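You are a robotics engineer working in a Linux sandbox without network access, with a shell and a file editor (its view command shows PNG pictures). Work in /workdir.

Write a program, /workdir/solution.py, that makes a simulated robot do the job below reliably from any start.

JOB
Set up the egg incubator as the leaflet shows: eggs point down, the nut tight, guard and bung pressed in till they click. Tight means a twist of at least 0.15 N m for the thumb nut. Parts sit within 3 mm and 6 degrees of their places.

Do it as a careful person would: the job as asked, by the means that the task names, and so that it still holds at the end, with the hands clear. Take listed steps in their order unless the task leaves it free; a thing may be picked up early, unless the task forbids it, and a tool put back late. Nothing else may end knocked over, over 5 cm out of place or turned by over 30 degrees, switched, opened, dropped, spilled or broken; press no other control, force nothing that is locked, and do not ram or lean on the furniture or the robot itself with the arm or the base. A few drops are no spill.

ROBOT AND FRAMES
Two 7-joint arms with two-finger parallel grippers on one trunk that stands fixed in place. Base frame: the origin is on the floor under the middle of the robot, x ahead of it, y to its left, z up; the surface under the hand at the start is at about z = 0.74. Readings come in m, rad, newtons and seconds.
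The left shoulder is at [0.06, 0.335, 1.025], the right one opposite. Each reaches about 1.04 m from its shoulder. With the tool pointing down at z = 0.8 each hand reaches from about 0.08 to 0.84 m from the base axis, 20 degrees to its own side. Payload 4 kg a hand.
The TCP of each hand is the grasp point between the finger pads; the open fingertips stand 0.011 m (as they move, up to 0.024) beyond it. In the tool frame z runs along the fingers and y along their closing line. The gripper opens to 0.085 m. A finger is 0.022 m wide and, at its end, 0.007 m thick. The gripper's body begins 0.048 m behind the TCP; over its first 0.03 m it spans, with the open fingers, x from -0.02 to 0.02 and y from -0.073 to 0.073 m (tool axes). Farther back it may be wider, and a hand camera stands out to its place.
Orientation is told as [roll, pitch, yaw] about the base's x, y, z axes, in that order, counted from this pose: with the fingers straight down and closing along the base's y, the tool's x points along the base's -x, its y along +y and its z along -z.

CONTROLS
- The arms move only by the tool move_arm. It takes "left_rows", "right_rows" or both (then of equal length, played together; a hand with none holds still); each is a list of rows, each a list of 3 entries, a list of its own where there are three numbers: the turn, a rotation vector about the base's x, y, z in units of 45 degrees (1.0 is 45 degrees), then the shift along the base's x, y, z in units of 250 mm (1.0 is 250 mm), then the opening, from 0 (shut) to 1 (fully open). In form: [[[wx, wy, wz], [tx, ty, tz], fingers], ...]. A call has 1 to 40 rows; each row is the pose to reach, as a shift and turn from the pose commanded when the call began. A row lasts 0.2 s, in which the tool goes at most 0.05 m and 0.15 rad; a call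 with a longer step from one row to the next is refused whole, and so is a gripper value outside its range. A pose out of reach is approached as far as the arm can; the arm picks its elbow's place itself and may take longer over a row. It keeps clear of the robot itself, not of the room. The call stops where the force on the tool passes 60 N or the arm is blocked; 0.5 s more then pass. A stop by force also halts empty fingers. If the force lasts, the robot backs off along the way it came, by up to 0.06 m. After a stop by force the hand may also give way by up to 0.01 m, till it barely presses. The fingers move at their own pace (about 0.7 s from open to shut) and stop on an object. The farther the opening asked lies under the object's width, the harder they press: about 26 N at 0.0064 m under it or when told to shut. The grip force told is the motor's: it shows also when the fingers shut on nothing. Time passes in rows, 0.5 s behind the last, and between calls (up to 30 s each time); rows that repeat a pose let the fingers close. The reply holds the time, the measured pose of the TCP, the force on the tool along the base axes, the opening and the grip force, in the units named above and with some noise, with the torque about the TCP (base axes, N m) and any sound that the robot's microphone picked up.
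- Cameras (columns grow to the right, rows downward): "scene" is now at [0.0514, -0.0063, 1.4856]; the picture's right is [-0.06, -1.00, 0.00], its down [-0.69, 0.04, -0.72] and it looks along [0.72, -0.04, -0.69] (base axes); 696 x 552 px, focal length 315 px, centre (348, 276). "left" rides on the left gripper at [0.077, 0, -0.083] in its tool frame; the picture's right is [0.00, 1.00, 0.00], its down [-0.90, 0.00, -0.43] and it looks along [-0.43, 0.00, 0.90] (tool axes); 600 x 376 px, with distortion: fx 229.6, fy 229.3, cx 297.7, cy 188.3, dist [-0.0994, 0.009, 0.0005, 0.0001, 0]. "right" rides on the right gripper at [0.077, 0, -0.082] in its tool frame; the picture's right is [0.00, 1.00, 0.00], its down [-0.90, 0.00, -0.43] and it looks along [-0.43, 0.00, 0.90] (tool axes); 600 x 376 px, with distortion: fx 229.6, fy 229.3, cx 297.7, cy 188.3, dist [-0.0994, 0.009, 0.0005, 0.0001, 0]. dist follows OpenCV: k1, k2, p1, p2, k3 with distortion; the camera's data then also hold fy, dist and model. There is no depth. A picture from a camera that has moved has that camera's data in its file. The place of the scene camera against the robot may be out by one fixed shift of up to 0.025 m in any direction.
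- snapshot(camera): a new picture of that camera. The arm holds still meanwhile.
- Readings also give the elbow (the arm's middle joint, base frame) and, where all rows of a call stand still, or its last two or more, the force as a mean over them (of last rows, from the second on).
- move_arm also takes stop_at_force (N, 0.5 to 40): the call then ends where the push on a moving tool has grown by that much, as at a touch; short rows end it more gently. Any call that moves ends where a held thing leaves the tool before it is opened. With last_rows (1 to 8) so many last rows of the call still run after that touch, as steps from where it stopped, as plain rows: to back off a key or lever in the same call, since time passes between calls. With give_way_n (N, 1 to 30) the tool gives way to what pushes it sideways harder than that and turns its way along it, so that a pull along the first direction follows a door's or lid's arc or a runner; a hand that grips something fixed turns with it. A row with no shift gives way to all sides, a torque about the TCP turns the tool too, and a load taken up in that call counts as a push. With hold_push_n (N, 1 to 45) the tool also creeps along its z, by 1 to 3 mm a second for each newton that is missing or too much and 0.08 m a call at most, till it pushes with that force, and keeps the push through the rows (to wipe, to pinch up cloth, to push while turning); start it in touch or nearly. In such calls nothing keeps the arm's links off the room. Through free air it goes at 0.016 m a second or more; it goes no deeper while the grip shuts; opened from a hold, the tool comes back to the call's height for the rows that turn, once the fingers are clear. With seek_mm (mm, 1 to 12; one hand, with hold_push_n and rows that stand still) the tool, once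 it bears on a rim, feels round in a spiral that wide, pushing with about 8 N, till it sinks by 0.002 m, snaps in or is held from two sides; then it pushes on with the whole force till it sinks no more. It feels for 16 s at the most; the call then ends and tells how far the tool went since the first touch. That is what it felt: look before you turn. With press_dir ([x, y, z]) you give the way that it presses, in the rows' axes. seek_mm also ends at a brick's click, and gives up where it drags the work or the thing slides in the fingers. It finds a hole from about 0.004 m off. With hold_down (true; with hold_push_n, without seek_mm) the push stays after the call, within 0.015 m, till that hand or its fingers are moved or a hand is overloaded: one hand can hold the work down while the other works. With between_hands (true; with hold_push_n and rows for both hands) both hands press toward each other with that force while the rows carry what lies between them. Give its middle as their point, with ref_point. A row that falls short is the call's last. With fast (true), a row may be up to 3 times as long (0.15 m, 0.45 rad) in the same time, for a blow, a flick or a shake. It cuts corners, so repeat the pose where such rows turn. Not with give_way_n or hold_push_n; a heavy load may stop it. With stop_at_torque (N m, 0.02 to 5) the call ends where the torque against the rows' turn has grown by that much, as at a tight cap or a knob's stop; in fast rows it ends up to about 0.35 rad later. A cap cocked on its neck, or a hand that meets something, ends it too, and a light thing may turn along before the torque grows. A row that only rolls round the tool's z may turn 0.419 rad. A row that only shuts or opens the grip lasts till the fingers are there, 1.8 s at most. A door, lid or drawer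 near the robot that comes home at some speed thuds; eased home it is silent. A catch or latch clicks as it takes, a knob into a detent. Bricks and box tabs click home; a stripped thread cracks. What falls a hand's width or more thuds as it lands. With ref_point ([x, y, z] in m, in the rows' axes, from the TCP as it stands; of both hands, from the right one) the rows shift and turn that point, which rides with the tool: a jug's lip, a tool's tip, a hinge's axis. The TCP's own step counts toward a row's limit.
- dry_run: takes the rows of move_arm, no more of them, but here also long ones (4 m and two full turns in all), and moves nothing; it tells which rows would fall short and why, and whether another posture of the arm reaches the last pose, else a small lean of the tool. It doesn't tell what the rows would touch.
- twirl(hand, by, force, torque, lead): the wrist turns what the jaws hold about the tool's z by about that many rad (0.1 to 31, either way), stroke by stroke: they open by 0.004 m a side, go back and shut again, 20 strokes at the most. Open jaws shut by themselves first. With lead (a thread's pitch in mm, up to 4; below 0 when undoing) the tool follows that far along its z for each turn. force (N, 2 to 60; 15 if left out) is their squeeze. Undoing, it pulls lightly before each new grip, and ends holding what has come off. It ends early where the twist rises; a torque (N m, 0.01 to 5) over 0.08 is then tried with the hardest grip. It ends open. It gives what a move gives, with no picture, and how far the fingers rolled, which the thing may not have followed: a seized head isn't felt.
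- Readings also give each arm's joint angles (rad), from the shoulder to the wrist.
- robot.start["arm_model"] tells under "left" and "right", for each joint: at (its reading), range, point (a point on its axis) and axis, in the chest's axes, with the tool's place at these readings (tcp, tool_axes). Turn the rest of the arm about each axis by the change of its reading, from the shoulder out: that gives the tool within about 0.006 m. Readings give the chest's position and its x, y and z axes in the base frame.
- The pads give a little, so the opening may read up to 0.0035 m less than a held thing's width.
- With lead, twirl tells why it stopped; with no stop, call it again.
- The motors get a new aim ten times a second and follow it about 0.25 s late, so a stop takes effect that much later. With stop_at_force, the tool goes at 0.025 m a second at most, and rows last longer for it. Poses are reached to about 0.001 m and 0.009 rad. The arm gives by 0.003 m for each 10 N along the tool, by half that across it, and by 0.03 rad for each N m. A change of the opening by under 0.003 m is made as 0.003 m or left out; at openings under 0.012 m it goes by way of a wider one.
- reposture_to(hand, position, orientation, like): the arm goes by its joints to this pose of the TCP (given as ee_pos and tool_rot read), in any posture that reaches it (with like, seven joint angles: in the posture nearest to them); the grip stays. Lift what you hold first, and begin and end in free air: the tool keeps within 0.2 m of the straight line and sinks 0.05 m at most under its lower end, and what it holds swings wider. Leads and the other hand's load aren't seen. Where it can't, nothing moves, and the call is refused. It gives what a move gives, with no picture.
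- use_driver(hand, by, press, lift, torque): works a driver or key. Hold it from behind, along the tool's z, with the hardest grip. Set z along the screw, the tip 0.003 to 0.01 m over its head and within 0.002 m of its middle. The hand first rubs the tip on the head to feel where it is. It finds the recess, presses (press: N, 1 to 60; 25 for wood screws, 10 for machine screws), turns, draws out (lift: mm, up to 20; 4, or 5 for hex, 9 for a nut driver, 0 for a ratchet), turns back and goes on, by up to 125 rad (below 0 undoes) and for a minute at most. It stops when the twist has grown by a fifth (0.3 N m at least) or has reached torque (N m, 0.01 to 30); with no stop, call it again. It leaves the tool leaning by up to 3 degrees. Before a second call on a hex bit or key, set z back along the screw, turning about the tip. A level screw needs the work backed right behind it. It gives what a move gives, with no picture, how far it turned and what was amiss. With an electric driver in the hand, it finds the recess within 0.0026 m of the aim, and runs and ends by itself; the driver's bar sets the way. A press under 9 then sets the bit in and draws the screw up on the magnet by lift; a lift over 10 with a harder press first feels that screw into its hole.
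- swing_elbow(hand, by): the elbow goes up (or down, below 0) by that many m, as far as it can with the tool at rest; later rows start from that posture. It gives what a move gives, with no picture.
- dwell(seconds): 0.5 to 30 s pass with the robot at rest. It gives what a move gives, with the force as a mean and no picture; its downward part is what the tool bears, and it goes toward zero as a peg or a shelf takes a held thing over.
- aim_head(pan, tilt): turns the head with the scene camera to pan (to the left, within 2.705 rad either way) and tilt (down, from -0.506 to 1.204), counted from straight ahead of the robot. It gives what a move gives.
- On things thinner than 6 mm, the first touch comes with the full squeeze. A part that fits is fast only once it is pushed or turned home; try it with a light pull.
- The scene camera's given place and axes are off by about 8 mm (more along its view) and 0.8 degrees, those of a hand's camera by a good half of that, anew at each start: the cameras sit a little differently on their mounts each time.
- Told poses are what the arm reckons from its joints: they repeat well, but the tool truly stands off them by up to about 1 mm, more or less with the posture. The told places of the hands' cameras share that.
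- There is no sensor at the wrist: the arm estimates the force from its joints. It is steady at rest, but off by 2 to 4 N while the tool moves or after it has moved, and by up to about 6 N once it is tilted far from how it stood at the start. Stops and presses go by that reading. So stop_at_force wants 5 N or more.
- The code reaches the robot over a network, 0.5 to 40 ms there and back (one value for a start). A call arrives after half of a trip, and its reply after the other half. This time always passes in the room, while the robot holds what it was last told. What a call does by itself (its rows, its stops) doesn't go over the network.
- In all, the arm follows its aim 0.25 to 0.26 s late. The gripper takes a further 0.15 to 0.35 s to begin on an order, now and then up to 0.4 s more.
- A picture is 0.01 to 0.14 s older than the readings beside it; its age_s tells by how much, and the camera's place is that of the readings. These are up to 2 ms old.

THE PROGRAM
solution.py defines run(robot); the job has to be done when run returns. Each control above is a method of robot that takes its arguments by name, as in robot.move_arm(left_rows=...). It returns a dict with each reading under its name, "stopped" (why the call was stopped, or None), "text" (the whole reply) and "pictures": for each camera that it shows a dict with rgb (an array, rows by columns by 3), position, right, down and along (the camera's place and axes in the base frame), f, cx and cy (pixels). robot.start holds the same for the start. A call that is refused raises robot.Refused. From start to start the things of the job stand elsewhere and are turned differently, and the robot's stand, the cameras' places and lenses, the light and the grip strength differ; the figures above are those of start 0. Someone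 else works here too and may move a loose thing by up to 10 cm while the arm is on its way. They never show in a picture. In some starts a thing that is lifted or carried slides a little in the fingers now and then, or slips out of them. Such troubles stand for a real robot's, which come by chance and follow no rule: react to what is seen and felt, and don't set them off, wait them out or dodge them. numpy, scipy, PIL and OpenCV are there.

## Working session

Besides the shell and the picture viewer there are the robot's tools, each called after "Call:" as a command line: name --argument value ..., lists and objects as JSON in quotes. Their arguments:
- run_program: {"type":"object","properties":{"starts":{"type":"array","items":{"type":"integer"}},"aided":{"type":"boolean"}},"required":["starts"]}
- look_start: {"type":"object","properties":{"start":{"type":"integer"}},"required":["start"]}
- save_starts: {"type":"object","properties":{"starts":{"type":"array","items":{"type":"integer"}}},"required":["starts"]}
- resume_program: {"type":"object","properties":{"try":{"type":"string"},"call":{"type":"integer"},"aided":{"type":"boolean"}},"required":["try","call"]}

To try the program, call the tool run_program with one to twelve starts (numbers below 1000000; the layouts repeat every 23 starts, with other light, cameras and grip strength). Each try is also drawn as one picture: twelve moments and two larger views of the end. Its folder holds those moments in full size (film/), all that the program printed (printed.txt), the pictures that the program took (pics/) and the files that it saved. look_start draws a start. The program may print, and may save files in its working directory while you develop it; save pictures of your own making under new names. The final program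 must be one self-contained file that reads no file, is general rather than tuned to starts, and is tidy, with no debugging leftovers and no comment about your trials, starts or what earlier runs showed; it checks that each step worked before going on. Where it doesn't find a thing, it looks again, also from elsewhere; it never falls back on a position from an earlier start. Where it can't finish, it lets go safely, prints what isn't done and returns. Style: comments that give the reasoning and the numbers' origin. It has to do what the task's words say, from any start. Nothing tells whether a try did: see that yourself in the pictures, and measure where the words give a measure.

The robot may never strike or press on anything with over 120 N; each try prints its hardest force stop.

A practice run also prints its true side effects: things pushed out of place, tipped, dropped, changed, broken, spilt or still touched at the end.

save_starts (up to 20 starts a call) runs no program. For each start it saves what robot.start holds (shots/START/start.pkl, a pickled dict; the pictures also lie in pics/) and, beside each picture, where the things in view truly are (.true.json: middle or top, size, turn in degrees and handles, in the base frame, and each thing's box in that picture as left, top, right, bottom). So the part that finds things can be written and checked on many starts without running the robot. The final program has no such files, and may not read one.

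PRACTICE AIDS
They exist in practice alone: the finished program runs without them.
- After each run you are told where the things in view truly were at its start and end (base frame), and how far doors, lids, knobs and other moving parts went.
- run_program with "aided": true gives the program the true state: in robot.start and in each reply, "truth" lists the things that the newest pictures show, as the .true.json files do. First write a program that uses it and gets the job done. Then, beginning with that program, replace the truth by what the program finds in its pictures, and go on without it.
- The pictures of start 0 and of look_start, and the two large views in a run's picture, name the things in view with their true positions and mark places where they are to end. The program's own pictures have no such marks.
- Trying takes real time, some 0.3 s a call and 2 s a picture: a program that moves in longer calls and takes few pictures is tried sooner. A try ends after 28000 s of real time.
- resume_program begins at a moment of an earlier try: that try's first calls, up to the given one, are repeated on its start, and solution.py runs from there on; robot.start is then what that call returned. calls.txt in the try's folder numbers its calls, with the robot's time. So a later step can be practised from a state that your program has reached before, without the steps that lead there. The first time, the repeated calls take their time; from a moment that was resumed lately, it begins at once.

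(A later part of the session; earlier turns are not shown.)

```bash
cd /workdir && cat src/p4_job.py | sed -n 1,420p
```

```text
# ---------------------------------------------------------------------------------------------------------------
# The job
# ---------------------------------------------------------------------------------------------------------------

PARTS = {'plate': 1, 'cover': 1, 'stand': 1, 'pot': 1, 'guard': 1, 'nut': 1, 'bung': 1, 'egg': 6, 'block': 1,
         'thermometer': 1}

# For each part (mm): what holds it; where on that its foot ends; and three heights above that place: where it
# can first meet its holder, below which it is surely caught, and where it rests till it is pressed or turned home.
SEATS = {'pot': ('base', [(-100, 0, 22)], (8, 5.5, 0)),
         'guard': ('pot', [(0, 0, 30)], (6, 4.2, 2)),
         'plate': ('base', [(30, 0, 42)], (22, 6, 0)),
         'nut': ('base', [(61, 0, 48)], (16, 12, 7)),
         'egg': ('plate', [(x, y, -11.5) for x, y in EGG_HOLES], (10, 3, 0)),
         'cover': ('base', [(0, 0, 42)], (9, 5, 0)),
         'bung': ('cover', [(-100, 0, 62)], (9, 11, 7)),
         'thermometer': ('cover', [(95, 0, 35)], (33, 20, 0))}

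# From 0.23 m up a picture spans some 0.5 by 0.3 m, so these spots cover the table within reach twice over.
SURVEY = {'right': [(0.39, -0.45), (0.62, -0.55), (0.70, -0.33), (0.63, -0.12), (0.39, -0.13)],
          'left': [(0.41, 0.36), (0.68, 0.33), (0.63, 0.10), (0.39, 0.10)]}

TOPS = {'plate': 6, 'base': 22, 'stand': 30, 'block': 30, 'cover': 68}      # mm: faces that a dropped part may stay on

TIGHT = 0.22        # N m: the 0.15 asked for, and half as much again for the error of the wrist's estimate
THREAD_PITCH = 1    # mm, of an M6 stud
PUSH = 30           # N: the most that push fits take


class Seat(Thing):
    """A part's place in the incubator, which goes along with its holder."""

    def __init__(self, kind, holder, place, reluctance=0):
        super().__init__(kind, holder.R, holder.at(*place))
        self.holder, self.place, self.reluctance = holder, place, reluctance
        self.entry, self.caught, self.proud = np.array(SEATS[kind][2]) * MM

    def renewed(self):
        return Seat(self.kind, self.holder, self.place)

    def released(self):
        """Where the fingers let go. Leaning ones would touch the cover before the thermometer's head does,
        so its stem slides the last 8 mm by itself."""
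        return Thing(self.kind, self.R, self.p + (8 * MM if self.kind == 'thermometer' else self.proud) * UP)

    def holds(self, part, proud=0):
        """Whether the part is here, with a margin on the 3 mm and 6 degrees asked for."""
        off = part.middle - self.middle
        off[2] -= np.clip(off[2], 0, proud)
        angle = part.tilt if is_round(part.kind) else np.linalg.norm(rotation_between(self.R, part.R))
        slack = 2 if proud else 1       # a part that has yet to be pressed or turned home may sit askew
        return max(np.hypot(*off[:2]), abs(off[2])) < 2.2 * MM * slack and angle < 4 * DEG * slack


class Job:
    def __init__(self, robot):
        self.arms = [Arm(robot, side) for side in ('right', 'left')]
        self.things = []        # all that is known to be on the table or in the incubator, but not what is held
        self.built = []         # the base and the parts that are in place
        self.area = REACH       # where things are looked for
        self.task, self.busy, self.spot = None, self.arms[0], None      # the kind worked on, by which arm, and where
        self.failed = []        # tool poses with which a part could not be taken or brought in
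        self.doubted = None     # a holder that seemed to have moved, and has not been found to
        self.twists = itertools.cycle((20, 145, -60, 90))       # each new search looks from another side

    # ---- Finding things

    def go(self, arm, R, p):
        for other in self.arms:
            if other is not arm:
                other.park(self.things)
        arm.check_load()
        arm.travel(R, p, self.things)

    def view_from(self, arm, xy, height, twist):
        """A picture from above xy, or from as near as the arm gets; twist 0 has the camera on the far side."""
        away = np.asarray(xy)[:2] - arm.shoulder[:2]
        R = tool_axes([0, 0, np.arctan2(away[1], away[0]) + np.pi - arm.outward * twist * DEG])
        if not arm.load:
            arm.asked = FULL_OPENING
        points = arm.points()
        for back, up in sorted(itertools.product(np.arange(0, 0.7, 0.01), np.arange(0, 0.13, 0.02)), key=sum):
            distance = max(np.linalg.norm(away) - back, 0.35)
            p = np.r_[arm.shoulder[:2] + distance * unit(away), TABLE + height + up]
            if arm.posture(R, p)[0] < 0.712 and crowding(R[None], p[None], points, self.things) < 0.2:
                break
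        self.go(arm, R, p)
        return arm.look()

    def views_of(self, point, height):
        """Two pictures of a point from different sides; of a thing that is hard to see, from new sides each time."""
        arm, twist = self.nearer_arm(point), next(self.twists)
        return [self.view_from(arm, point, height, side) for side in (twist, twist - 120 * np.sign(twist))]

    def nearer_arm(self, point):
        return min(self.arms, key=lambda arm: np.linalg.norm(point - arm.shoulder) + 0.1 * arm.parked - bool(arm.load))

    def sweep(self, arm, twist):
        return [self.view_from(arm, xy, 0.23, twist) for xy in SURVEY[arm.side]]

    def calibrate(self, arm):
        """Sweeps the table and learns how the camera really sits, from close pictures of the base from three sides."""
        # A right fit scores 0.75 to 0.9, and the base turned end for end about 0.5. A poorer one does in the end.
        for twist, least in ((145, 0.65), (90, 0.6), (30, 0.55)):
            views = self.sweep(arm, twist)
            learn_table_colour(views)
            self.things = self.things or find_leaflet(views)
            for rough in search('base', views, [], self.area)[:1]:
                close = [self.view_from(arm, rough.p, 0.13, side) for side in (140, 50, -40)]
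                for base in search('base', close, [], self.area)[:1] + [rough]:
                    if fit(base, close + best_views(views, base.middle, 2), reaches=(14, 10, 6, 4, 2.5, 1.5),
                           calibrate=True) > least:
                        arm.camera.calibrated = True
                        return base, views + close
                    arm.camera.mount = np.zeros(6)
        raise Trouble('the base is nowhere to be seen')

    def missing(self):
        known = [thing.kind for thing in self.things + [arm.load for arm in self.arms if arm.load]]
        return {kind: count - known.count(kind) for kind, count in PARTS.items() if known.count(kind) < count}

    def parts_missing(self):
        return any(kind in SEATS for kind in self.missing())

    def unbuilt(self, kind):
        return [thing for thing in self.things if thing.kind == kind and thing not in self.built]

    def search_missing(self, views, area=True, kinds=PARTS, lift=0):
        """Takes note of what the views show for sure, and looks closer at what they only hint at."""
        hints, area = [], self.area & area
        for kind, count in self.missing().items():
            if kind not in kinds:
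                continue
            found = self.search_seats(kind, views) + search(kind, views, self.things, area, count, lift)
            if kind == self.task and not is_round(kind) and not any(t.score > 0.65 for t in found):
                found = sorted(found + search_leaning(kind, views, self.things, area), key=lambda t: -t.score)
            # How a thing lies, if it doesn't stand upright, shows only from close by.
            self.things += [t for t in found if sure(t, FROM_AFAR * (kind in SEATS)) and t.tilt < 0.5][:count]
            hints += [t for t in found if kind in SEATS and t not in self.things and enough(t, -0.12)]
        for hint in hints:
            if hint.kind in self.missing():
                self.look_closer(hint, views, lift)

    def search_seats(self, kind, views):
        """A part that has been lost from sight may be in its seat after all."""
        parts = [Thing(kind, seat.R, seat.p + seat.proud * UP) for seat in self.free_seats(kind)
                 if kind == self.task and all(part.distance(seat.middle) > 0 for part in self.unbuilt(kind))]
        for part in parts:
            fit_either_end(part, best_views(views, part.middle), self.things, (4, 2.5, 1.5), loose(2, 2, 2))
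        return [part for part in parts if enough(part, FROM_NEAR)]

    def look_closer(self, hint, views, lift):
        views = self.views_of(hint.middle, hint.middle[2] - TABLE + 0.1) + best_views(views, hint.middle, 1)
        area = self.area & around(hint.middle, hint.shape.radius + 0.02)
        found = self.search_seats(hint.kind, views) + search(hint.kind, views, self.things, area, 1, lift)
        # A thing that has fallen may lean on another. So free a pose also fits by chance, and has to do better.
        leaning = [fit_leaning(thing, views, self.things) for thing in found[:1] + [hint]]
        best = max(found[:1] + leaning, key=lambda thing: thing.score - 0.11 * (thing in leaning))
        if sure(best, FROM_NEAR + 0.11 * (best in leaning)):
            self.things.append(best)

    def survey(self):
        views = []
        for arm in self.arms:
            base, seen = self.calibrate(arm)
            views += seen
        self.built, self.things, self.area = [base], [base] + find_leaflet(views), REACH & find_table(views)
        self.search_missing(views)
        self.search_table(views)

    def search_table(self, views):
        twist = next(self.twists)
        for arm in sorted(self.arms, key=lambda arm: arm.parked):
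            if self.parts_missing():
                views = views + self.sweep(arm, twist)
                self.search_missing(views)

    def search_tops(self, point, views):
        """If the part in work isn't on the table, it may have fallen onto something near the point.

        The highest faces come first, since they hide the others; and the views at hand before new ones.
        """
        lifts = {thing: thing.p[2] + TOPS[thing.kind] * MM - TABLE for thing in self.things
                 if thing.kind in TOPS and thing.distance(np.r_[point[:2], thing.middle[2]]) < 0.1}
        for anew, thing in itertools.product((False, True), sorted(lifts, key=lifts.get, reverse=True)):
            if self.task in self.missing() and is_round(self.task):
                seen = self.views_of(thing.middle, lifts[thing] + 0.14) if anew else views
                self.search_missing(seen, around(thing.middle, thing.shape.radius), [self.task], lifts[thing])

    def refitted(self, thing, views, freedom=None):
        """The thing as these views show it, or None if it isn't within a few millimetres of where it was."""
        others, poses = [t for t in self.things if t is not thing], [thing.copy() for _ in range(3)]
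        rate(poses[0], views, others)
        if poses[0].seen < 0.1:
            return poses[0]        # nothing speaks against it
        # A wide search finds it farther off, a narrow one isn't led astray by other edges.
        fit(poses[1], views, others, (6, 4, 2.5, 1.5), freedom)
        fit(poses[2], views, others, (2.5, 1.5, 1.5), freedom)
        best = max(poses[1:], key=lambda pose: pose.evidence)
        return best if enough(best) and np.linalg.norm(best.middle - thing.middle) < 6 * MM else None

    def still_there(self, thing, views, freedom=None):
        """Tells whether the views show the thing where it was, and if so takes its exact place from them."""
        pose = self.refitted(thing, views, freedom)
        if pose:
            thing.R, thing.p, thing.score = pose.R, pose.p, pose.score
        return pose is not None

    def look_around(self, point):
        """After a surprise: checks what lies round a point, forgets what has gone, and looks for what is missing."""
        arm, views = self.nearer_arm(point), []
        for twist in (110, 0, -110):
            views.append(self.view_from(arm, point, 0.2, twist))
            if len(views) < 2:
                continue
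            if not is_round(self.task):     # a fallen plate or cover hides things that haven't moved
                self.search_missing(views, around(point, 0.33), [self.task])
            for thing in [t for t in self.things if t.shape.outlines and t not in self.built]:
                rate(thing, views, self.things)
                if thing.seen > 0.25 and np.linalg.norm(thing.middle - point) < 0.25 \
                        and not self.still_there(thing, best_views(views, thing.middle)):
                    self.things.remove(thing)
            self.follow_incubator(views)
            self.search_missing(views, around(point, 0.33))
            if not self.parts_missing():
                return
        self.search_tops(point, views)
        self.search_table(views)

    def follow_incubator(self, views):
        """If the incubator has been moved, all that is built into it has gone along."""
        outer = next((part for part in self.built if part.kind == 'cover'), self.built[0])
        if self.still_there(outer, views):
            return
        self.doubted = None
        local = {part: part.seen_from(outer.R, outer.p) for part in self.built}
        for found in search(outer.kind, views, [], around(outer.p, 0.13), lift=outer.p[2] - TABLE):
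            # What tells its ends apart may be hidden by now, but it has been slid, not turned end for end.
            found.shift(np.zeros(3), UP * np.pi * (abs(wrap(found.yaw - outer.yaw)) > np.pi / 2))
            moved = {part: local[part].moved(found.R, found.p) for part in self.built}
            fit(found, views, [moved[part] for part in self.built if part is not outer], (6, 4, 2.5, 1.5))
            if enough(found, FROM_AFAR):
                for part in self.built:
                    part.R, part.p = found.R @ local[part].R, found.p + found.R @ local[part].p
                return

    # ---- Taking, carrying and setting down

    def take(self, plan):
        arm, part = plan.arm, plan.thing
        arm.asked = plan.width + plan.room
        R, p = plan.tool()
        self.failed.append((R, p))      # till it has worked
        self.go(arm, R, p + HOVER * UP)
        views = [arm.look()]
        if not self.still_there(part, views):
            self.things.remove(part)
            raise Moved(f'the {part.kind} is not where it was')
        R, p = plan.tool()
        arm.descend(R, p, [0.8 * HOVER, 0.65 * HOVER])
        if not arm.move(R, p, 5 * MM, stop_at_force=10):
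            raise Trouble(f'the fingers met something on their way to the {part.kind}')
        # The second picture shows the part still between the fingers, and with the first it gives its height too.
        views.append(arm.look())
        if not self.refitted(part, views[1:], on_table(part) + loose(0, 1.5, 2)):
            self.things.remove(part)
            raise Moved(f'the {part.kind} is not between the fingers')
        self.still_there(part, views, on_table(part) + loose(0, 1, 0))
        arm.width, arm.grasp, arm.origin, arm.dropped = plan.width, plan.centre, part, False
        limit = np.array([[1 * MM], [1.2 * DEG]])       # more comes from a shadow on the table, and won't last
        arm.illusion = np.clip(self.apparent_slip(arm, part, views[1]), -limit, limit)
        R, p = plan.tool()
        if np.linalg.norm(p - arm.p) > 1.2 * MM:
            arm.move(R, p)
        # Asking 3.5 mm less than an egg's width is the lightest grip there is; 6.5 mm less gives the full force.
        arm.set_opening(plan.width - (3.5 if part.kind == 'egg' else 6.5) * MM)
        arm.load = part.seen_from(arm.R, arm.p)
        arm.load.p[1] -= (arm.load.p + arm.load.R @ arm.grasp)[1]       # the fingers have centred it
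        self.things.remove(part)
        if arm.lost_load() or arm.opening > plan.width + 3.5 * MM:
            raise Trouble(f'the fingers did not close on the {part.kind}')
        self.failed.pop()
        arm.rise()

    def apparent_slip(self, arm, thing, view):
        """The shift and turn (tool axes) by which a thing between the fingers fits one picture best."""
        # Its weight draws it down between the pads and swings it about them. An egg can also roll sideways,
        # and the plate can roll on its post.
        across, down = arm.R[:, 1], unit(np.cross(arm.R[:, 1], np.cross(arm.R[:, 1], UP)))
        shifts = np.c_[down * 4 * MM, np.cross(across, down) * 0.5 * MM, across * 0.2 * MM]
        turns = np.c_[np.cross(across, down) * (1.5 if thing.kind == 'egg' else 0.3), across * 1.5,
                      thing.R[:, 2] * (2.3 if thing.kind == 'plate' else 0.3)] * DEG
        lever = thing.middle - (thing.p + thing.R @ arm.grasp)
        freedom = np.block([[shifts, np.cross(turns.T, lever).T], [np.zeros((3, 3)), turns]])
        others, held, poses = [t for t in self.things if t is not thing], view.held, []
        view.held = None
        for slid in (0, 5 * MM, 10 * MM):
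            poses.append(thing.copy())
            poses[-1].shift(slid * down)
            if fit(poses[-1], [view], others, (6, 4, 2.5, 1.5), freedom) > 0.75:
                break
        view.held = held
        best = max(poses, key=lambda t: t.score - 0.05 * poses.index(t))
        return np.array([best.middle - thing.middle, rotation_between(thing.R, best.R)]) @ arm.R

    def look_at_load(self, arm):
        """Takes a picture, and measures in it whether the load has slid or turned between the fingers.

        One picture tells depth and tilt badly, but it errs alike each time: its error at the grasp is taken off.
        """
        arm.check_load()
        view = arm.look()
        slipped = arm.load.copy()
        slipped.shift(*self.apparent_slip(arm, view.held, view) - arm.illusion)
        # Light and background alone move an edge by up to half a pixel.
        if outline_shift(view, view.held, slipped.moved(arm.R, arm.p)) > 0.8:
            arm.load = slipped
            view.held = arm.held
        return view

    def spun_for(self, arm, goal):
        """The turn about its own axis with which the load goes most easily into the goal's pose, and that cost."""
        spins = turn(np.outer(SPINS if is_round(goal.kind) else [0], UP))
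        R = goal.R @ spins @ arm.load.R.T
        cost = arm.effort(R, goal.p - R @ arm.load.p, open_hand(arm.width, ROOM[1]), self.things)
        return spins[np.argmin(cost)], cost.min()

    def tool_for(self, arm, goal, spin, above=0):
        R = goal.R @ spin @ arm.load.R.T
        return R, goal.p + above * UP - R @ arm.load.p

    def let_go(self, arm):
        """Opens the fingers just enough to free the load, and returns it as a thing on the table."""
        part, arm.load = arm.held, None
        arm.set_opening(arm.width + ROOM[1])
        self.things.append(part)
        return part

    def rest(self, arm, place):
        """Puts the load down on the table, for a fresh grip."""
        spin, _ = self.spun_for(arm, place)
        self.go(arm, *self.tool_for(arm, place, spin, HOVER))
        self.look_at_load(arm)
        if not arm.move(*self.tool_for(arm, place, spin, 6 * MM), 4 * MM, stop_at_force=7) \
                and arm.held.p[2] > place.p[2] + 10 * MM:
            raise Trouble(f'something is in the way of putting the {place.kind} down')
        arm.move(*self.tool_for(arm, place, spin, -1 * MM), 1 * MM, stop_at_force=5)
        part = self.let_go(arm)
        part.R, part.p = place.R, place.p
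        arm.rise()

    def set_aside(self, arm):
        """Puts the load down wherever it can rest."""
        places = resting_places(arm.held, self.things, arm.p)
        if all(thing.distance(np.r_[arm.origin.middle[:2], TABLE]) > 20 * MM for thing in self.things):
            places.append(arm.origin)
        if not places:
            raise Trouble(f'there is no room to put the {arm.load.kind} down')
        self.rest(arm, min(places, key=lambda place: self.spun_for(arm, place)[1] - 5 * (place is arm.origin)))

    def measure_holder(self, seat, views):
        """Each posture of the arm has its own error of about 1 mm, so the holder is measured from this one."""
        holder = seat.holder
        seen = self.still_there(holder, views, loose(0.7, 0.3, 0, 0 if is_round(holder.kind) else 0.25))
        # If a look round has just shown it unmoved, the fault is the view's: the clear cover shows badly edge-on.
        if not seen and holder is not self.doubted:
            self.doubted = holder
            raise Moved(f'the {holder.kind} is not where it was')
        return seat.renewed()

    def insert(self, arm, seat):
        """Lowers the load into its seat, lets go, and measures how it sits."""
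        spin, cost = self.spun_for(arm, seat.released())
        if not np.isfinite(cost):
            raise Trouble(f'the {seat.kind} cannot be brought in with this grip')
        self.spot = seat.middle
        self.go(arm, *self.tool_for(arm, seat, spin, HOVER))
        views = [self.look_at_load(arm)]
        seat = self.measure_holder(seat, views)
        # If the part lands on a rim, it is lifted and tried a little aside, in widening rings; nothing is dragged.
        stride = (2.2 if seat.kind == 'thermometer' else 0.9) * MM
        asides = np.vstack([np.zeros((2, 3)), circle(0, 0, 0, stride, 6), circle(0, 0, 0, 2 * stride, 10)])
        for k, aside in enumerate(asides):
            if not arm.move(*self.tool_for(arm, seat, spin, seat.entry + 14 * MM), 5 * MM, stop_at_force=12) and k == 0:
                raise Trouble(f'something is in the way of the {seat.kind}')
            if k < 2:
                view = self.look_at_load(arm)
                if seat.kind != 'cover':        # whose own edges now lie too close to the base's
                    views.append(view)
                    seat = self.measure_holder(seat, views)
            R, p = self.tool_for(arm, seat, spin)
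            arm.descend(R, p + aside, seat.entry + np.array([10, 6.5, 3]) * MM)
            if self.lower(arm, R, p + aside, seat):
                break
        else:
            raise Trouble(f'the {seat.kind} does not go in')
        part = self.let_go(arm)
        part.R, part.p = seat.R, seat.p + seat.proud * UP
        if seat.kind == 'thermometer':      # for which the tool may lean too far to see the cover well
            arm.rise()
            return self.inspect(part, seat, self.views_of(seat.middle, 0.17))
        views = [arm.look()]
        arm.rise()
        self.inspect(part, seat, views + [arm.look()])

    def lower(self, arm, R, p, seat):
        """Goes down till the load is in or bears on something; tells whether it is in."""
        arm.check_load()
        # A stop takes 0.25 s and the arm's stiffness is 3.3 N/mm at most, so rows of 1 and 2 mm add 4 and 8 N to it.
        gentle = seat.kind in ('egg', 'thermometer')
        end = p + seat.released().p - seat.p - (1 if gentle else 3) * MM * UP
        arm.move(R, end, (1 if gentle else 2) * MM, stop_at_force=5 if gentle else 7)
        return arm.p[2] - p[2] < seat.caught

    def inspect(self, part, seat, views):
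        """Measures a part that has been set in; the holder is measured in the same pictures, so errors cancel."""
        if part.kind not in ('guard', 'cover'):     # which hide their holders
            self.measure_holder(seat, views)
```

```bash
cd /workdir && cat src/p4_job.py | sed -n 420,620p
```

```text
            self.measure_holder(seat, views)
        spin = 0 if is_round(part.kind) else 2
        fit_either_end(part, views, self.things, (6, 4, 2.5, 1.5), loose(3, 2, 5 if part.kind == 'egg' else 1, spin))
        if part.kind == 'egg' and (part.tilt > 2.5 * DEG or part.score < 0.75):
            # From one side only, a tilt toward the camera is underrated.
            views = views + self.views_of(seat.middle, 0.16)
            self.measure_holder(seat, views)
            fit_either_end(part, views, self.things, (8, 6, 4, 2.5, 1.5), loose(3, 2, 12))
        if not enough(part):
            self.things.remove(part)
            raise Trouble(f'the {part.kind} is not to be seen in its place')

    def free_seats(self, kind):
        holder, places, _ = SEATS.get(kind, (None, [], None))
        # The middle holes of the plate come first, while there is room for the fingers beside them.
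        seats = [Seat(kind, thing, place, 3 * (place[0] != 0 and kind == 'egg'))
                 for thing in self.built if thing.kind == holder for place in places]
        return [seat for seat in seats if not any(t.kind == kind and t.distance(seat.middle) < 0 for t in self.built)]

    def seated(self, kind):
        """A part of this kind that has been set in well but isn't counted as built yet, with its seat."""
        return next(((part, seat) for part in self.unbuilt(kind) for seat in self.free_seats(kind)
                     if seat.holds(part, seat.proud)), None)

    def bring(self, kind):
        """Makes one move toward a seat."""
        seats = self.free_seats(kind)
        for arm in self.arms:
            if arm.load:
                return self.insert(arm, min(seats, key=lambda seat: self.spun_for(arm, seat.released())[1]))
        if not self.unbuilt(kind):
            self.spot = self.built[0].middle
            raise Trouble(f'the {kind} was not found')
        # A part that sits badly in a seat is put right before another is brought.
        inside = [part for part in self.unbuilt(kind) if any(part.distance(seat.middle) < 0 for seat in seats)]
        parts = inside or self.unbuilt(kind)
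        plan = plan_move(self.arms, parts, seats, self.things, self.failed)
        if not plan:
            self.spot = parts[0].middle
            if inside or not is_round(kind):
                raise Trouble(f'neither hand can take the {kind} where it is')
            return self.draw_out(parts[0])
        self.busy, self.spot = plan.arm, plan.thing.middle
        self.take(plan)
        if not isinstance(plan.goal, Seat):
            self.rest(plan.arm, plan.goal)
        elif inside and kind in ('guard', 'bung'):
            # A push fit may have cocked. Pictures tell that badly, but the table sets it level again.
            self.set_aside(plan.arm)
        else:
            self.insert(plan.arm, plan.goal)

    def install(self, kind, fasten=None):
        """Works on one part of this kind till it is seen in its seat and, if it has to be fastened, is fast."""
        self.task, self.doubted, trouble = kind, None, None
        for arm in self.arms:
            arm.clicked = False
        for _ in range(12):
            try:
                if trouble:
                    self.recover(trouble)
                    trouble = None
                if not self.seated(kind):
                    self.bring(kind)
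                part, seat = self.seated(kind) or (None, None)
                if part and (not fasten or fasten(part, seat)):
                    part.R = seat.R if is_round(kind) else turn(UP * part.yaw)
                    return self.built.append(part)
            except Trouble as new:
                print(f'Setback: {new}.')
                trouble = new
        raise trouble or Trouble(f'the {kind} is not right')

    def recover(self, trouble):
        """Frees the hand, and takes stock of what lies round the place where things went wrong."""
        arm = self.busy
        if arm.load:
            self.spot = arm.held.middle
            if arm.lost_load() or arm.opening > arm.width + 3.5 * MM:
                arm.load = None
                arm.set_opening(max(arm.opening, arm.width) + ROOM[1])
        arm.rise(np.clip(TABLE + 0.16 - arm.p[2], 0, HOVER))
        # If only its seat has moved the load is kept, unless it is the cover, which spoils the view.
        if arm.load and (arm.load.kind == 'cover' or not isinstance(trouble, Moved)):
            self.set_aside(arm)
            if not isinstance(trouble, Moved):      # the same grip would end the same way
                self.failed.append((arm.R, arm.p - HOVER * UP))
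        if self.spot is not None:
            self.look_around(self.spot)

    # ---- Pressing and turning

    def stand_over(self, part, point, opening, pitches):
        """The best arm and tool pose that has the middle of the fingertips at a point of the part."""
        R = tool_axes([[0, pitch * DEG, spin] for pitch in pitches for spin in SPINS])
        # Leaning fingers touch with the lower edge of their 22 mm wide ends.
        p = point - R[..., 2] * finger_reach(opening) + R[..., 0] * 11 * MM * np.sign(R[:, 2:, 0].round(2))
        others = [thing for thing in self.things if thing is not part]
        cost = np.array([arm.effort(R, p, hand_points(opening), others) + 0.3 * arm.parked
                         + 10 * (1 + R[:, 2, 2]) for arm in self.arms])
        k, best = np.unravel_index(np.argmin(cost), cost.shape)
        if not np.isfinite(cost[k, best]):
            raise Trouble(f'neither hand reaches the {part.kind}')
        return self.arms[k], R[best], p[best] - part.p

    def come_over(self, part, point, opening, pitches=range(-48, 49, 8)):
        """Brings a hand to hover over a point of a part; returns it with the pose to go down to."""
        arm, R, offset = self.stand_over(part, point, opening, pitches)
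        self.busy, self.spot = arm, part.middle
        arm.asked = opening + ROOM[0]
        self.go(arm, R, part.p + offset + HOVER * UP)
        if not self.still_there(part, [arm.look()], loose(3, 0, 0)):
            raise Moved(f'the {part.kind} is not where it was')
        return arm, R, part.p + offset

    def draw_out(self, part):
        """Where no finger fits beside a part, the fingertips bear lightly on its top and draw it into the open."""
        points, ways = part.points, circle(0, 0, 0, 1, 24)
        ahead = points + ways[:, None, None] * np.array([5, 15, 30])[:, None, None] * MM
        room = np.min([thing.gap(ahead).min(2) for thing in self.things if thing is not part], 0).sum(1)
        way = ways[np.argmax(room + 8 * MM * ways @ unit(np.array([0.5, 0, TABLE]) - part.p))]
        top = points[points[:, 2] > points[:, 2].max() - 0.5 * MM].mean(0)
        arm, R, p = self.come_over(part, top, 0)
        arm.set_opening(0)
        arm.descend(R, p, [10 * MM, 4 * MM])
        arm.move(R, p - 6 * MM * UP, 1 * MM, stop_at_force=5)
        # A part that rolls goes half as far as the fingers, and so stays under their 22 mm wide ends.
        arm.move(R, arm.p + 30 * MM * way, 2 * MM, hold_push_n=6)
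        arm.rise()
        self.things.remove(part)
        self.look_around(part.middle)

    def press_home(self, part, seat):
        """Presses on a push fit with shut fingers; tells whether it has clicked. If not, it is taken out again."""
        part.p[2] = seat.p[2] + seat.proud
        arm, R, p = self.come_over(part, part.at(0, 0, part.shape.high[2] / MM), 0)
        arm.set_opening(0)
        arm.press(R, p, seat.proud, PUSH)
        arm.rise()
        if any(arm.clicked for arm in self.arms):
            part.p = seat.p
            return True
        self.bring(part.kind)
        return False

    def tighten(self, nut, seat):
        """Runs the nut down its stud; tells whether it took the torque and is seen to be down on the plate."""
        (_, _, height), width, depth = GRIPS['nut'][0]
        arm, R, p = self.come_over(nut, nut.at(0, 0, height - depth), width * MM, [0])
        arm.descend(R, p, [30 * MM, 20 * MM])
        if not arm.move(R, p, 4 * MM, stop_at_force=10):
            raise Trouble('the fingers met something on their way to the nut')
        # The nut has some 7 turns to go; a call of 12 rad takes five strokes.
        for _ in range(6):
            arm.call('twirl', hand=arm.side, by=12, lead=THREAD_PITCH, torque=TIGHT)
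            if arm.stopped:
                break
        tight = 'torque asked for' in (arm.stopped or '')
        nut.p = seat.p + (not tight) * seat.proud / 2 * UP
        arm.asked = arm.opening
        arm.rise()
        self.inspect(nut, seat, [arm.look()])
        return tight and seat.renewed().holds(nut)

    def finish(self):
        """Leaves the hands empty and clear of the work."""
        for arm in self.arms:
            try:
                if arm.load and not arm.lost_load():
                    self.set_aside(arm)
                arm.load = None
                arm.park(self.things)
            except Trouble as trouble:
                print(f'Could not tidy up: {trouble}.')

    def steps(self):
        return [('finding the parts', self.survey),
                ('the pot', lambda: self.install('pot')),
                ('the guard', lambda: self.install('guard', self.press_home)),
                ('the egg plate', lambda: self.install('plate')),
                ('the thumb nut', lambda: self.install('nut', self.tighten)),
                *[(f'egg {n}', lambda: self.install('egg')) for n in range(1, 7)],
                ('the cover', lambda: self.install('cover')),
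                ('the bung', lambda: self.install('bung', self.press_home)),
                ('the thermometer', lambda: self.install('thermometer'))]


def run(robot):
    job = Job(robot)
    steps = job.steps()
    for k, (_, step) in enumerate(steps):
        try:
            step()
        except Trouble as trouble:
            print(f'Stopped: {trouble}. Not done: {", ".join(name for name, _ in steps[k:])}.')
            break
    else:
        print('The incubator is set up.')
    job.finish()
```

```bash
cd /workdir && cat src/p3_arm.py
```

```text
# ---------------------------------------------------------------------------------------------------------------
# Moving
# ---------------------------------------------------------------------------------------------------------------

DOWN = np.diag([-1.0, 1.0, -1.0])                       # the tool's axes at roll = pitch = yaw = 0
UPPER_ARM, FOREARM, WRIST = 0.4208, 0.3143, 0.3095      # between the joints of arm_model, and on to the TCP
FULL_OPENING = 85 * MM
ROW_SHIFT, ROW_TURN = 0.042, 0.13                       # a little under what one row may take
SIGHT = np.linspace([77, 0, -83], [15, 0, -10], 8) * MM     # the camera's line of sight to the fingertips
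HOVER = 70 * MM                                         # from this high the camera's axis meets the grasp point
PARKED = 0.445, 0.98                                    # so far out and so high, the upper arm leans by 0.35 rad


def tool_axes(angles):
    return Rotation.from_euler('xyz', angles).as_matrix() @ DOWN


def tool_angles(R):
    return Rotation.from_matrix(R @ DOWN).as_euler('xyz')


def rotation_between(R0, R1):
    return Rotation.from_matrix(R1 @ R0.T).as_rotvec()


def dot(a, b):
    return np.sum(a * b, -1)


def barrier(x, easy, limit):
    """A cost that is 0 up to `easy`, grows to 1 at `limit` and is infinite beyond."""
    return np.where((x - limit) * (limit - easy) > 0, np.inf, ramp(x, easy, limit) ** 2)


def crowding(R, p, points, things):
    """The cost of the hand's points being near things, at each of the poses (R, p); infinite at a touch."""
    world = points @ R.transpose(0, 2, 1) + p[:, None]
    cost = np.where(world[..., 2].min(1) < TABLE + 2.5 * MM, np.inf, 0.0)
    for thing in things:
        near = np.isfinite(cost) & (np.linalg.norm(p - thing.middle, axis=1) < thing.shape.radius + 0.2)
        if near.any():
            gap = thing.gap(world[near], 25 * MM).min(1)
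            cost[near] += np.where(gap < 1.5 * MM, np.inf, 5 * (np.exp(-gap / (5 * MM)) - np.exp(-5)))
    return cost


def clearance(R, p, points, things):
    """How far the hand's points are from anything, and from the table, at each of the poses (R, p)."""
    world = points @ R.transpose(0, 2, 1) + p[:, None]
    height = world[..., 2].min(1) - TABLE
    return np.min([thing.gap(world).min(1) for thing in things] + [height], 0), height


class Arm:
    """One arm with its gripper and camera. R and p are the tool's pose as last told."""

    def __init__(self, robot, side):
        self.robot, self.side, self.camera = robot, side, Camera()
        self.outward = 1 if side == 'left' else -1
        start = robot.start
        self.shoulder = start['chest position'] + np.dot(start['arm_model'][side]['point'][1], start['chest axes'])
        self.read(start)
        self.asked = min(self.opening, FULL_OPENING)
        self.load = None        # the thing in the fingers, in the tool's frame
        self.width = self.grasp = self.illusion = self.origin = None      # of that grip: see Job.take
        self.parked = self.clicked = self.dropped = False

    def read(self, reply):
        self.reply, self.stopped = reply, reply['stopped']
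        self.R, self.p = tool_axes(reply[self.side + '_tool_rot']), np.array(reply[self.side + '_ee_pos'])
        self.opening, self.squeeze = reply[self.side + '_opening'], reply[self.side + '_grip_force']
        self.joints = reply[self.side + '_joint angles']

    def call(self, control, **arguments):
        self.parked = False
        try:
            reply = getattr(self.robot, control)(**arguments)
        except self.robot.Refused as refusal:
            raise Trouble(f'the {self.side} arm refused to move ({refusal})')
        self.read(reply)
        self.dropped |= 'left the tool' in (self.stopped or '')
        self.clicked |= any(line.startswith('heard') and ('snap' in line or 'click' in line)
                            for line in reply['text'].splitlines())

    @property
    def held(self):
        return self.load.moved(self.R, self.p)

    def look(self):
        picture = self.robot.snapshot(camera=self.side)['pictures'][self.side]
        return View(picture, self.camera, self.R, self.p, self.opening, self.load and self.held)

    def posture(self, R, p):
        """For tool poses, with the elbow at its highest: how far the wrist is from the shoulder, and the joints."""
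        y, z = R[..., 1], R[..., 2]
        wrist = p - WRIST * z - self.shoulder
        span = np.linalg.norm(wrist, axis=-1)
        heading = np.arctan2(wrist[..., 1], wrist[..., 0])
        elbow = np.arccos(np.clip((span ** 2 - UPPER_ARM ** 2 - FOREARM ** 2) / (2 * UPPER_ARM * FOREARM), -1, 1))
        rise = np.arcsin(wrist[..., 2] / span)
        rise = rise + np.arctan2(FOREARM * np.sin(elbow), UPPER_ARM + FOREARM * np.cos(elbow))
        level = np.stack([np.cos(heading), np.sin(heading), 0 * heading], -1)
        forearm = level * np.cos(rise - elbow)[..., None] + UP * np.sin(rise - elbow)[..., None]
        hinge, across = np.cross(forearm, z), np.cross(UP, level)
        roll = np.arctan2(dot(np.cross(across, hinge), forearm), dot(across, hinge))
        bend = np.arccos(np.clip(dot(forearm, z), -1, 1))
        twist = np.arctan2(dot(np.cross(hinge, y), z), -dot(hinge, y))
        return span, heading, np.pi / 2 - rise, elbow, roll, bend, twist

    def strain(self, R, p):
        """The cost of holding the tool at these poses; the limits leave room for the elbow to be elsewhere."""
        span, heading, _, _, roll, bend, twist = self.posture(R, p)
        return (3 * barrier(span, 0.68, 0.728) + barrier(span, 0.42, 0.3)
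                + 2 * barrier(-self.outward * heading, 35 * DEG, 62 * DEG)      # across the trunk
                + 2 * barrier(bend, 1.75, 1.96) + 2 * barrier(bend * np.cos(roll), 0.7, 0.25)
                + 2 * barrier(np.abs(twist), 1.9, 2.7))

    def effort(self, R, p, points, things):
        """The cost of working at these poses, coming from straight above."""
        cost = self.strain(R, p) / 2 + self.strain(R, p + HOVER * UP) / 2
        # An upright tool sees best, and level jaws don't press a thing into what it stands on.
        cost += 3 * barrier(np.arccos(np.clip(-R[:, 2, 2], -1, 1)), 0, 56 * DEG)
        cost += 3 * barrier(np.abs(R[:, 2, 1]), 0, np.sin(32 * DEG))
        possible = np.isfinite(cost)
        cost[possible] += crowding(R[possible], p[possible], points, things)
        sight = SIGHT @ R.transpose(0, 2, 1) + p[:, None]
        cost += 5 * np.any([thing.gap(sight).min(1, initial=1) < 3 * MM for thing in things], 0)
        return cost

    def follow(self, poses, **options):
        """Plays poses that are one row apart; tells whether the tool came to the last."""
        while poses:
            # A row's turn counts from where its call began, so a call has to end before half a turn.
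            axes = [self.R] + [R for R, _ in poses[:40]]
            turned = np.cumsum([np.linalg.norm(rotation_between(a, b)) for a, b in zip(axes, axes[1:])])
            part, poses = poses[:np.sum(turned < 2.8)], poses[np.sum(turned < 2.8):]
            rows = [[(rotation_between(self.R, R) / (45 * DEG)).tolist(), ((p - self.p) / 0.25).tolist(),
                     self.asked / FULL_OPENING] for R, p in part]
            self.call('move_arm', **{self.side + '_rows': rows}, **options)
            R, p = part[-1]
            short, askew = np.linalg.norm(p - self.p), np.linalg.norm(rotation_between(self.R, R))
            if self.stopped or short > 6 * MM or askew > 0.02:
                return False
        return True

    def move(self, R, p, step=20 * MM, **options):
        """Goes straight to a pose, `step` in each row."""
        shift, rotation = p - self.p, rotation_between(self.R, R)
        count = int(max(np.linalg.norm(shift) / step, np.linalg.norm(rotation) / (step * ROW_TURN / ROW_SHIFT))) + 1
        shares = np.r_[np.arange(1, count + 1) / count, 1]
        return self.follow([(turn(rotation * s) @ self.R, self.p + shift * s) for s in shares], **options)

    def descend(self, R, p, heights):
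        """Comes down over p by stages. Each takes out the error of the last, and the joints keep their sense,
        whereas going back and forth would leave up to 1 mm of play each time."""
        for height in heights:
            self.move(R, p + height * UP)

    def rise(self, by=HOVER):
        """Goes straight up, and draws in toward the shoulder if the arm is too short for that."""
        p = self.p + by * UP
        inward = unit((self.shoulder - p) * [1, 1, 0])
        while by > 0 and self.posture(self.R, p)[0] > 0.732:
            p = p + 2 * MM * inward
        return self.move(self.R, p, 15 * MM)

    def press(self, R, p, travel, force):
        """Presses straight down on something that the fingertips touch at p, and that may sink by `travel`.

        The joints give. On a rigid top d m from the shoulder, the tool lags its aim by (0.33 + 1.1 d^2) mm a newton,
        and outward by a third of that. The aim leads by as much, or the force would be 20 degrees off the vertical.
        """
        away = (p - self.shoulder) * [1, 1, 0]
        lag = (0.33 + 1.1 * away @ away) * MM * (UP + unit(away) / 3)
        # Leaning fingers bear with an edge, which doesn't keep a thing level. At full reach, with a lean of 24 degrees,
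        # the lead draws that edge 3 mm inward before the force has built up; so it starts as far out.
        p = p + 7 * MM * np.hypot(*R[:2, 2]) * unit(away)
        self.descend(R, p, [10 * MM, 4 * MM])
        # The rows go on for 5 N more, so that it is the force that ends the call.
        self.move(R, p - travel * UP - (force + 5) * lag, 1.2 * MM, stop_at_force=force)

    def set_opening(self, opening):
        self.asked = float(np.clip(opening, 0, FULL_OPENING))
        self.follow([(self.R, self.p)])

    def points(self):
        """Points on the hand and on its load, in the tool's frame."""
        points = [hand_points(self.opening)[::2], hand_points(self.asked)[1::2]]
        if self.load:
            shape = self.load.shape
            points += [skin(c, h, 15 * MM) @ self.load.R.T + self.load.p for c, h in zip(shape.centres, shape.halves)]
        return np.vstack(points)

    def route(self, R, p, things):
        """The cheapest of some ways to a pose: up, across while turning, and down, drawn in as far as is needed."""
        start, change = tool_angles(self.R), tool_angles(R) - tool_angles(self.R)
        # The last joint can't pass half a turn either way, which decides the way round for the yaw.
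        (_, heading, *_), (_, new_heading, *_, twist) = self.posture(self.R, self.p), self.posture(R, p)
        expected = twist + self.outward * self.joints[6] + new_heading - heading
        change[2] = expected + wrap(change[2] - expected)
        points = self.points()
        slow = 2 if self.load else 1        # a load goes at 0.1 m/s, since one that slips out rolls on at its speed
        ends, best = np.array([self.p, p]), (np.inf, None)
        inward = unit((self.shoulder - ends) * [1, 1, 0])
        leeway = np.maximum(np.linalg.norm(self.shoulder - ends, axis=1) - 0.35, 0)
        for detour, lift, draw in sorted((lift + draw / 2, lift, draw) for lift in (0, 0.02, 0.04, 0.07, 0.1, 0.14, 0.2)
                                         for draw in (0, 0.03, 0.07, 0.12, 0.2)):
            if 20 * detour >= best[0]:
                break
            corner = ends + inward * np.minimum(draw, leeway)[:, None]
            corner[:, 2] = np.maximum(ends[:, 2], ends[:, 2].min() + lift)
            angles, places, crossing = [], [], []
            for a, b, s0, s1 in ((self.p, corner[0], 0, 0), (corner[0], corner[1], 0, 1), (corner[1], p, 1, 1)):
                count = max(slow * np.linalg.norm(b - a) / ROW_SHIFT, np.abs(change).sum() * (s1 - s0) / ROW_TURN)
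                if count > 0.02:
                    # Each leg's last pose comes twice, so that the arm doesn't cut the corner.
                    s = np.r_[np.arange(1, int(count) + 2) / (int(count) + 1), 1][:, None]
                    angles.append(start + change * (s0 + (s1 - s0) * s)), places.append(a + (b - a) * s)
                    crossing += [s1 > s0] * len(s)
            if not places:
                return [(R, p)]
            axes, places = tool_axes(np.vstack(angles)), np.vstack(places)
            span, _, upper, _, roll, bend, _ = self.posture(axes, places)
            gap, height = clearance(axes, places, points, things)
            # Something may have been moved unseen, so the way across passes over the tallest loose thing, an egg.
            low = height[crossing].min(initial=1)
            cost = (20 * detour + 40 * np.exp(-gap.min() / (8 * MM)) + 8 * np.exp(-gap / (10 * MM)).sum() / slow
                    + 8 * ramp(low, 80 * MM, 50 * MM) + 100 * max(0.1 - upper.min(), 0)       # see unwind
                    + 10 * ramp(span, 0.715, 0.74).max() ** 2 + 50 * (span > 0.735).sum()
                    + 10 * ramp(bend, 1.85, 2.05).max() ** 2 + 10 * ramp(bend * np.cos(roll), 0.5, 0.1).max() ** 2)
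            if gap.min() > 2 * MM and cost < best[0]:
                best = cost, list(zip(axes, places))
        if best[1] is None:
            raise Trouble(f'there is no free way for the {self.side} hand')
        return best[1]

    def travel(self, R, p, things):
        """Goes to a pose over the things. The controller lets the elbow drift, which may leave the tool short."""
        for _ in range(4):
            if clearance(self.R[None], self.p[None], self.points(), things)[0] < 4 * MM:
                self.rise(25 * MM)
        for retry in range(3):
            if retry == 2 or self.joints[1] < -0.1:
                self.unwind(things)
            elif retry == 1:
                self.call('swing_elbow', hand=self.side, by=0.1)
            arrived = self.follow(self.route(R, p, things))
            self.check_load()
            if arrived:
                return
        raise Trouble(f'the {self.side} arm did not reach {np.round(p, 2)}')

    def aside(self, distance, height):
        """An upright tool pose out of the other arm's way, this far from the shoulder, with the wrist untwisted."""
        heading = self.outward * 40 * DEG
        xy = self.shoulder[:2] + distance * np.array([np.cos(heading), np.sin(heading)])
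        return tool_axes([0, 0, heading + np.pi]), np.r_[xy, height]

    def park(self, things):
        if not self.parked:
            self.travel(*self.aside(*PARKED), things)
            self.parked = True

    def unwind(self, things):
        """Gives the arm its usual posture back.

        Where the upper arm is upright, joints 1 and 3 share an axis. Passing there, the shoulder may flip over, after
        which joint 1 runs into its end; and only there can it be turned back without the tool swinging wide.
        """
        self.follow(self.route(*self.aside(0.3, 1.03), things))
        self.check_load()
        self.call('swing_elbow', hand=self.side, by=0.2)
        R, p = self.aside(*PARKED)
        _, heading, upper, elbow, _, bend, _ = self.posture(R, p)
        with contextlib.suppress(Trouble):      # if this is refused, the present posture may still do
            self.call('reposture_to', hand=self.side, position=p.tolist(), orientation=tool_angles(R).tolist(),
                      like=[float(q) for q in (-self.outward * heading, upper, 0, elbow, 0, bend, 0)])

    def lost_load(self):
        """Empty fingers go on to the opening asked, where the motor's force ends unless they are shut."""
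        return self.load is not None and (self.dropped or self.squeeze < 4 or self.opening < self.width - 4.5 * MM)

    def check_load(self):
        if self.lost_load():
            raise Trouble(f'the {self.load.kind} slipped out of the fingers')


# ---------------------------------------------------------------------------------------------------------------
# Choosing how to take and set down a thing
# ---------------------------------------------------------------------------------------------------------------

# Where a kind is gripped (mm): the place on its axis, its width there, how far past it the fingertips should reach.
# The second places on pot, nut and bung keep the fingers off the table when such a part has fallen upside down.
GRIPS = {'pot': [((0, 0, 26), 46, 12), ((0, 0, 13), 46, 9)], 'guard': [((0, 0, 19), 16, 7)],
         'plate': [((-31, 0, 22), 16, 12)], 'nut': [((0, 0, 15), 26, 6), ((0, 0, 9.5), 26, 6)],
         'egg': [((0, 0, EGG_WAIST), 42.6, 9)], 'cover': [((0, 0, 80), 12, 8)],
         'bung': [((0, 0, 14), 26.6, 5), ((0, 0, 7.5), 26.6, 6)],
         'thermometer': [((0, 0, 39.7), 30, 5), ((0, 0, 14), 3.2, 6)]}
# A part that has rolled against something leaves no room for a finger beside it, but can be taken by its ends.
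# Of the thermometer it is the ends of the head, with one finger above the stem.
END_GRIPS = {'pot': ((0, 0, 18), 36, 9), 'nut': ((0, 0, 11), 22, 9), 'egg': ((0, 0, 28.5), 56.5, 9),
             'bung': ((0, 0, 10), 20, 9), 'thermometer': ((0, 0, 39.7), 13.5, -4)}
SPINS = np.arange(0, 360, 15) * DEG
ROOM = 12 * MM, 7 * MM      # how much wider than a thing the fingers open to take it, and to let it go


def is_round(kind):
    return kind not in ('plate', 'cover')


class Holds:
    """All the ways to hold a kind of thing, as tool poses in its frame, indexed by [way, spin about its axis].

    If they can, the jaws close across the thing's axis: then the tool can lean without tilting the thing.
    """

    def __init__(self, kind):
        spins = np.array([0, np.pi]) if kind == 'cover' else SPINS
        grips = [(*grip, 0, pitch, k) for k, grip in enumerate(GRIPS[kind]) for pitch in np.arange(-180, 180, 7.5)]
        if kind in END_GRIPS:
            grips += [(*END_GRIPS[kind], roll, 0, 4) for roll in (-90, 90)]
        ways = [(np.array(centre) * MM, width * MM, depth * share * MM, roll * DEG, pitch * DEG,
                 cost + 3 * (1 - share) ** 2)
                for centre, width, depth, roll, pitch, cost in grips for share in (1, 0.65, 0.35)]
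        self.centre, self.width, depth, roll, self.pitch, cost = map(np.array, zip(*ways))
        angles = np.stack(np.broadcast_arrays(roll[:, None], self.pitch[:, None], spins), -1)
        self.R = tool_axes(angles.reshape(-1, 3)).reshape(len(ways), len(spins), 3, 3)
        beyond = depth - np.array([finger_reach(width) for width in self.width])
        self.p = self.centre[:, None] + self.R[..., 2] * beyond[:, None, None]
        self.cost = np.repeat(cost[:, None], len(spins), 1)
        if kind == 'plate':
            # Jaws that close along the plate keep it from tipping about its post, and the camera then sees past
            # its side; over its long end the camera would see nothing else.
            self.cost += 2 * self.R[..., 0, 0] ** 2 + 3 * ramp(self.R[..., 0, 0], 0.3, 0.7)
        for way, width in enumerate(self.width):
            # The hand must be clear of the rest of the thing; for a round thing one spin tells for all.
            some = slice(1) if is_round(kind) else slice(None)
            world = open_hand(width, ROOM[1]) @ self.R[way, some].transpose(0, 2, 1) + self.p[way, some, None]
            self.cost[way] += np.where(SHAPES[kind].distance(world).min(1) < 1.5 * MM, np.inf, 0)

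    def efforts(self, arms, thing, others, room):
        """The cost of each hold on the thing where it is, indexed by [arm, way, spin]."""
        R, p = thing.R @ self.R, thing.p + self.p @ thing.R.T
        cost = np.full((len(arms),) + self.cost.shape, np.inf)
        for width in np.unique(self.width):
            chosen = np.isfinite(self.cost) & (self.width == width)[:, None] & (R[..., 2, 2] < -0.5)
            for k, arm in enumerate(arms):
                cost[k][chosen] = arm.effort(R[chosen], p[chosen], open_hand(width, room), others)
        return cost


@functools.lru_cache(None)
def open_hand(width, room):
    """The hand's points around a thing; the fingertips are taken as far out as they come when they close."""
    return hand_points(width + room) + UP * (finger_reach(width) - finger_reach(width + room))


holds_of = functools.lru_cache(None)(Holds)


class Plan:
    """The best hand and hold to bring a thing to a goal, given the efforts at both ends."""

    def __init__(self, arms, thing, goal, taking, setting):
        holds = holds_of(thing.kind)
        total = taking + holds.cost + (setting.min(2, keepdims=True) if is_round(thing.kind) else setting)
        total += np.array([0.3 * arm.parked for arm in arms])[:, None, None]
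        k, way, spin = np.unravel_index(np.argmin(total), total.shape)
        self.thing, self.goal, self.arm, self.cost = thing, goal, arms[k], total[k, way, spin]
        self.R, self.p = holds.R[way, spin], holds.p[way, spin]
        self.width, self.centre = holds.width[way], holds.centre[way]

    def tool(self):
        return self.thing.R @ self.R, self.thing.p + self.thing.R @ self.p


def free_spots(thing, others, near, count):
    """Roomy places on the table, well within both arms' reach, from `near` outward."""
    grid = np.mgrid[0.32:0.63:0.02, -0.5:0.36:0.02, TABLE + 0.015:TABLE + 1].reshape(3, -1).T
    room = np.min([other.distance(grid) for other in others], 0) - thing.shape.radius
    merit = np.where(room > 15 * MM, np.minimum(room, 0.09) - 0.12 * np.linalg.norm(grid - near, axis=1), -np.inf)
    spots = []
    while len(spots) < count and np.isfinite(merit.max()):
        spots.append(grid[np.argmax(merit), :2])
        merit[np.linalg.norm(grid[:, :2] - spots[-1], axis=1) < 0.15] = -np.inf
    return spots


def resting_places(thing, others, near):
    """Poses in which the thing can be put down for a fresh grip."""
    places = []
    for xy in free_spots(thing, others, near, 3):
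        for tilt, height in RESTS.get(thing.kind, [(0, thing.shape.middle[2] / MM)]):
            # It is put down upright, on its side, or as it is; but an egg isn't stood on its point on the bare table.
            if 75 < tilt <= 90 or (abs(tilt * DEG - thing.tilt) < 0.2 if tilt else thing.kind != 'egg'):
                turnable = 0 < tilt < 180 or not is_round(thing.kind)
                places += [resting(thing.kind, xy, yaw, (tilt, height)) for yaw in (SPINS[::3] if turnable else [0])]
    return places + holder_seats(thing.kind, others)


def plan_move(arms, parts, goals, things, failed):
    """The best next move toward getting one of the parts into one of the goals (the first is preferred).

    Where no single hold serves at both ends, the move ends at a resting place from which the next one can.
    Holds like the failed ones, tool poses (R, p), are shunned. There is no plan if no part can be taken.
    """
    holds = holds_of(parts[0].kind)

    def efforts(thing, part, room):
        return holds.efforts(arms, thing, [t for t in things if t is not part], room)

    @functools.lru_cache(None)
    def setting(k, inside):
        # A part that is in the incubator already, but badly, isn't in its own way.
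        cost = efforts(goals[k].released(), inside, ROOM[1]) + goals[k].reluctance
        if goals[k].kind == 'thermometer':
            cost += 1.5 * ramp(holds.pitch, 5 * DEG, 30 * DEG)[:, None]     # the head would hide the stem
        return cost

    def shunned(part):
        return sum(8 * (np.sum(part.R @ holds.R * R, (2, 3)) > 1 + 2 * np.cos(40 * DEG))
                   for R, p in failed if np.linalg.norm(p - part.middle) < 60 * MM)

    def onward(part, taking):
        inside = part if any(np.linalg.norm(part.p - goal.p) < 0.15 for goal in goals) else None
        best = None
        for k, goal in enumerate(goals):
            plan = Plan(arms, part, goal, taking, setting(k, inside))
            best = plan if best is None or plan.cost < best.cost else best
            if best.cost < 5:
                break
        return best

    for room in ROOM:
        takings = [efforts(part, part, room) + shunned(part) for part in parts]
        plans = [onward(part, taking) for part, taking in zip(parts, takings)]
        for k, part in enumerate(parts):
            # An awkward direct move is weighed against two easy ones, but not while another part goes easily.
            if plans[k].cost > 12 and (part.tilt > 0.5 or min(plan.cost for plan in plans) > 12):
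                for place in resting_places(part, [t for t in things if t is not part], (part.p + goals[0].p) / 2):
                    there = efforts(place, part, ROOM[0])
                    plan = Plan(arms, part, place, takings[k], there)
                    if plan.cost + 4 < plans[k].cost:
                        # If no move leads on from there either, it still helps that the part is more upright,
                        # or at least out in the open somewhere else.
                        righted, elsewhere = part.tilt - place.tilt, np.linalg.norm(part.p - place.p) > 0.08
                        hope = 40 if righted > 0.7 else 80 if righted > -0.7 and elsewhere else np.inf
                        plan.cost += 4 + min(onward(part, there).cost, hope)
                        plans[k] = min(plans[k], plan, key=lambda p: p.cost)
        # Lying parts go first: the tool has to lean to set them upright, which takes room.
        best = min(plans, key=lambda plan: plan.cost - 20 * (plan.thing.tilt > 0.5))
        if np.isfinite(best.cost):
            best.room = room
            return best
    return None
```

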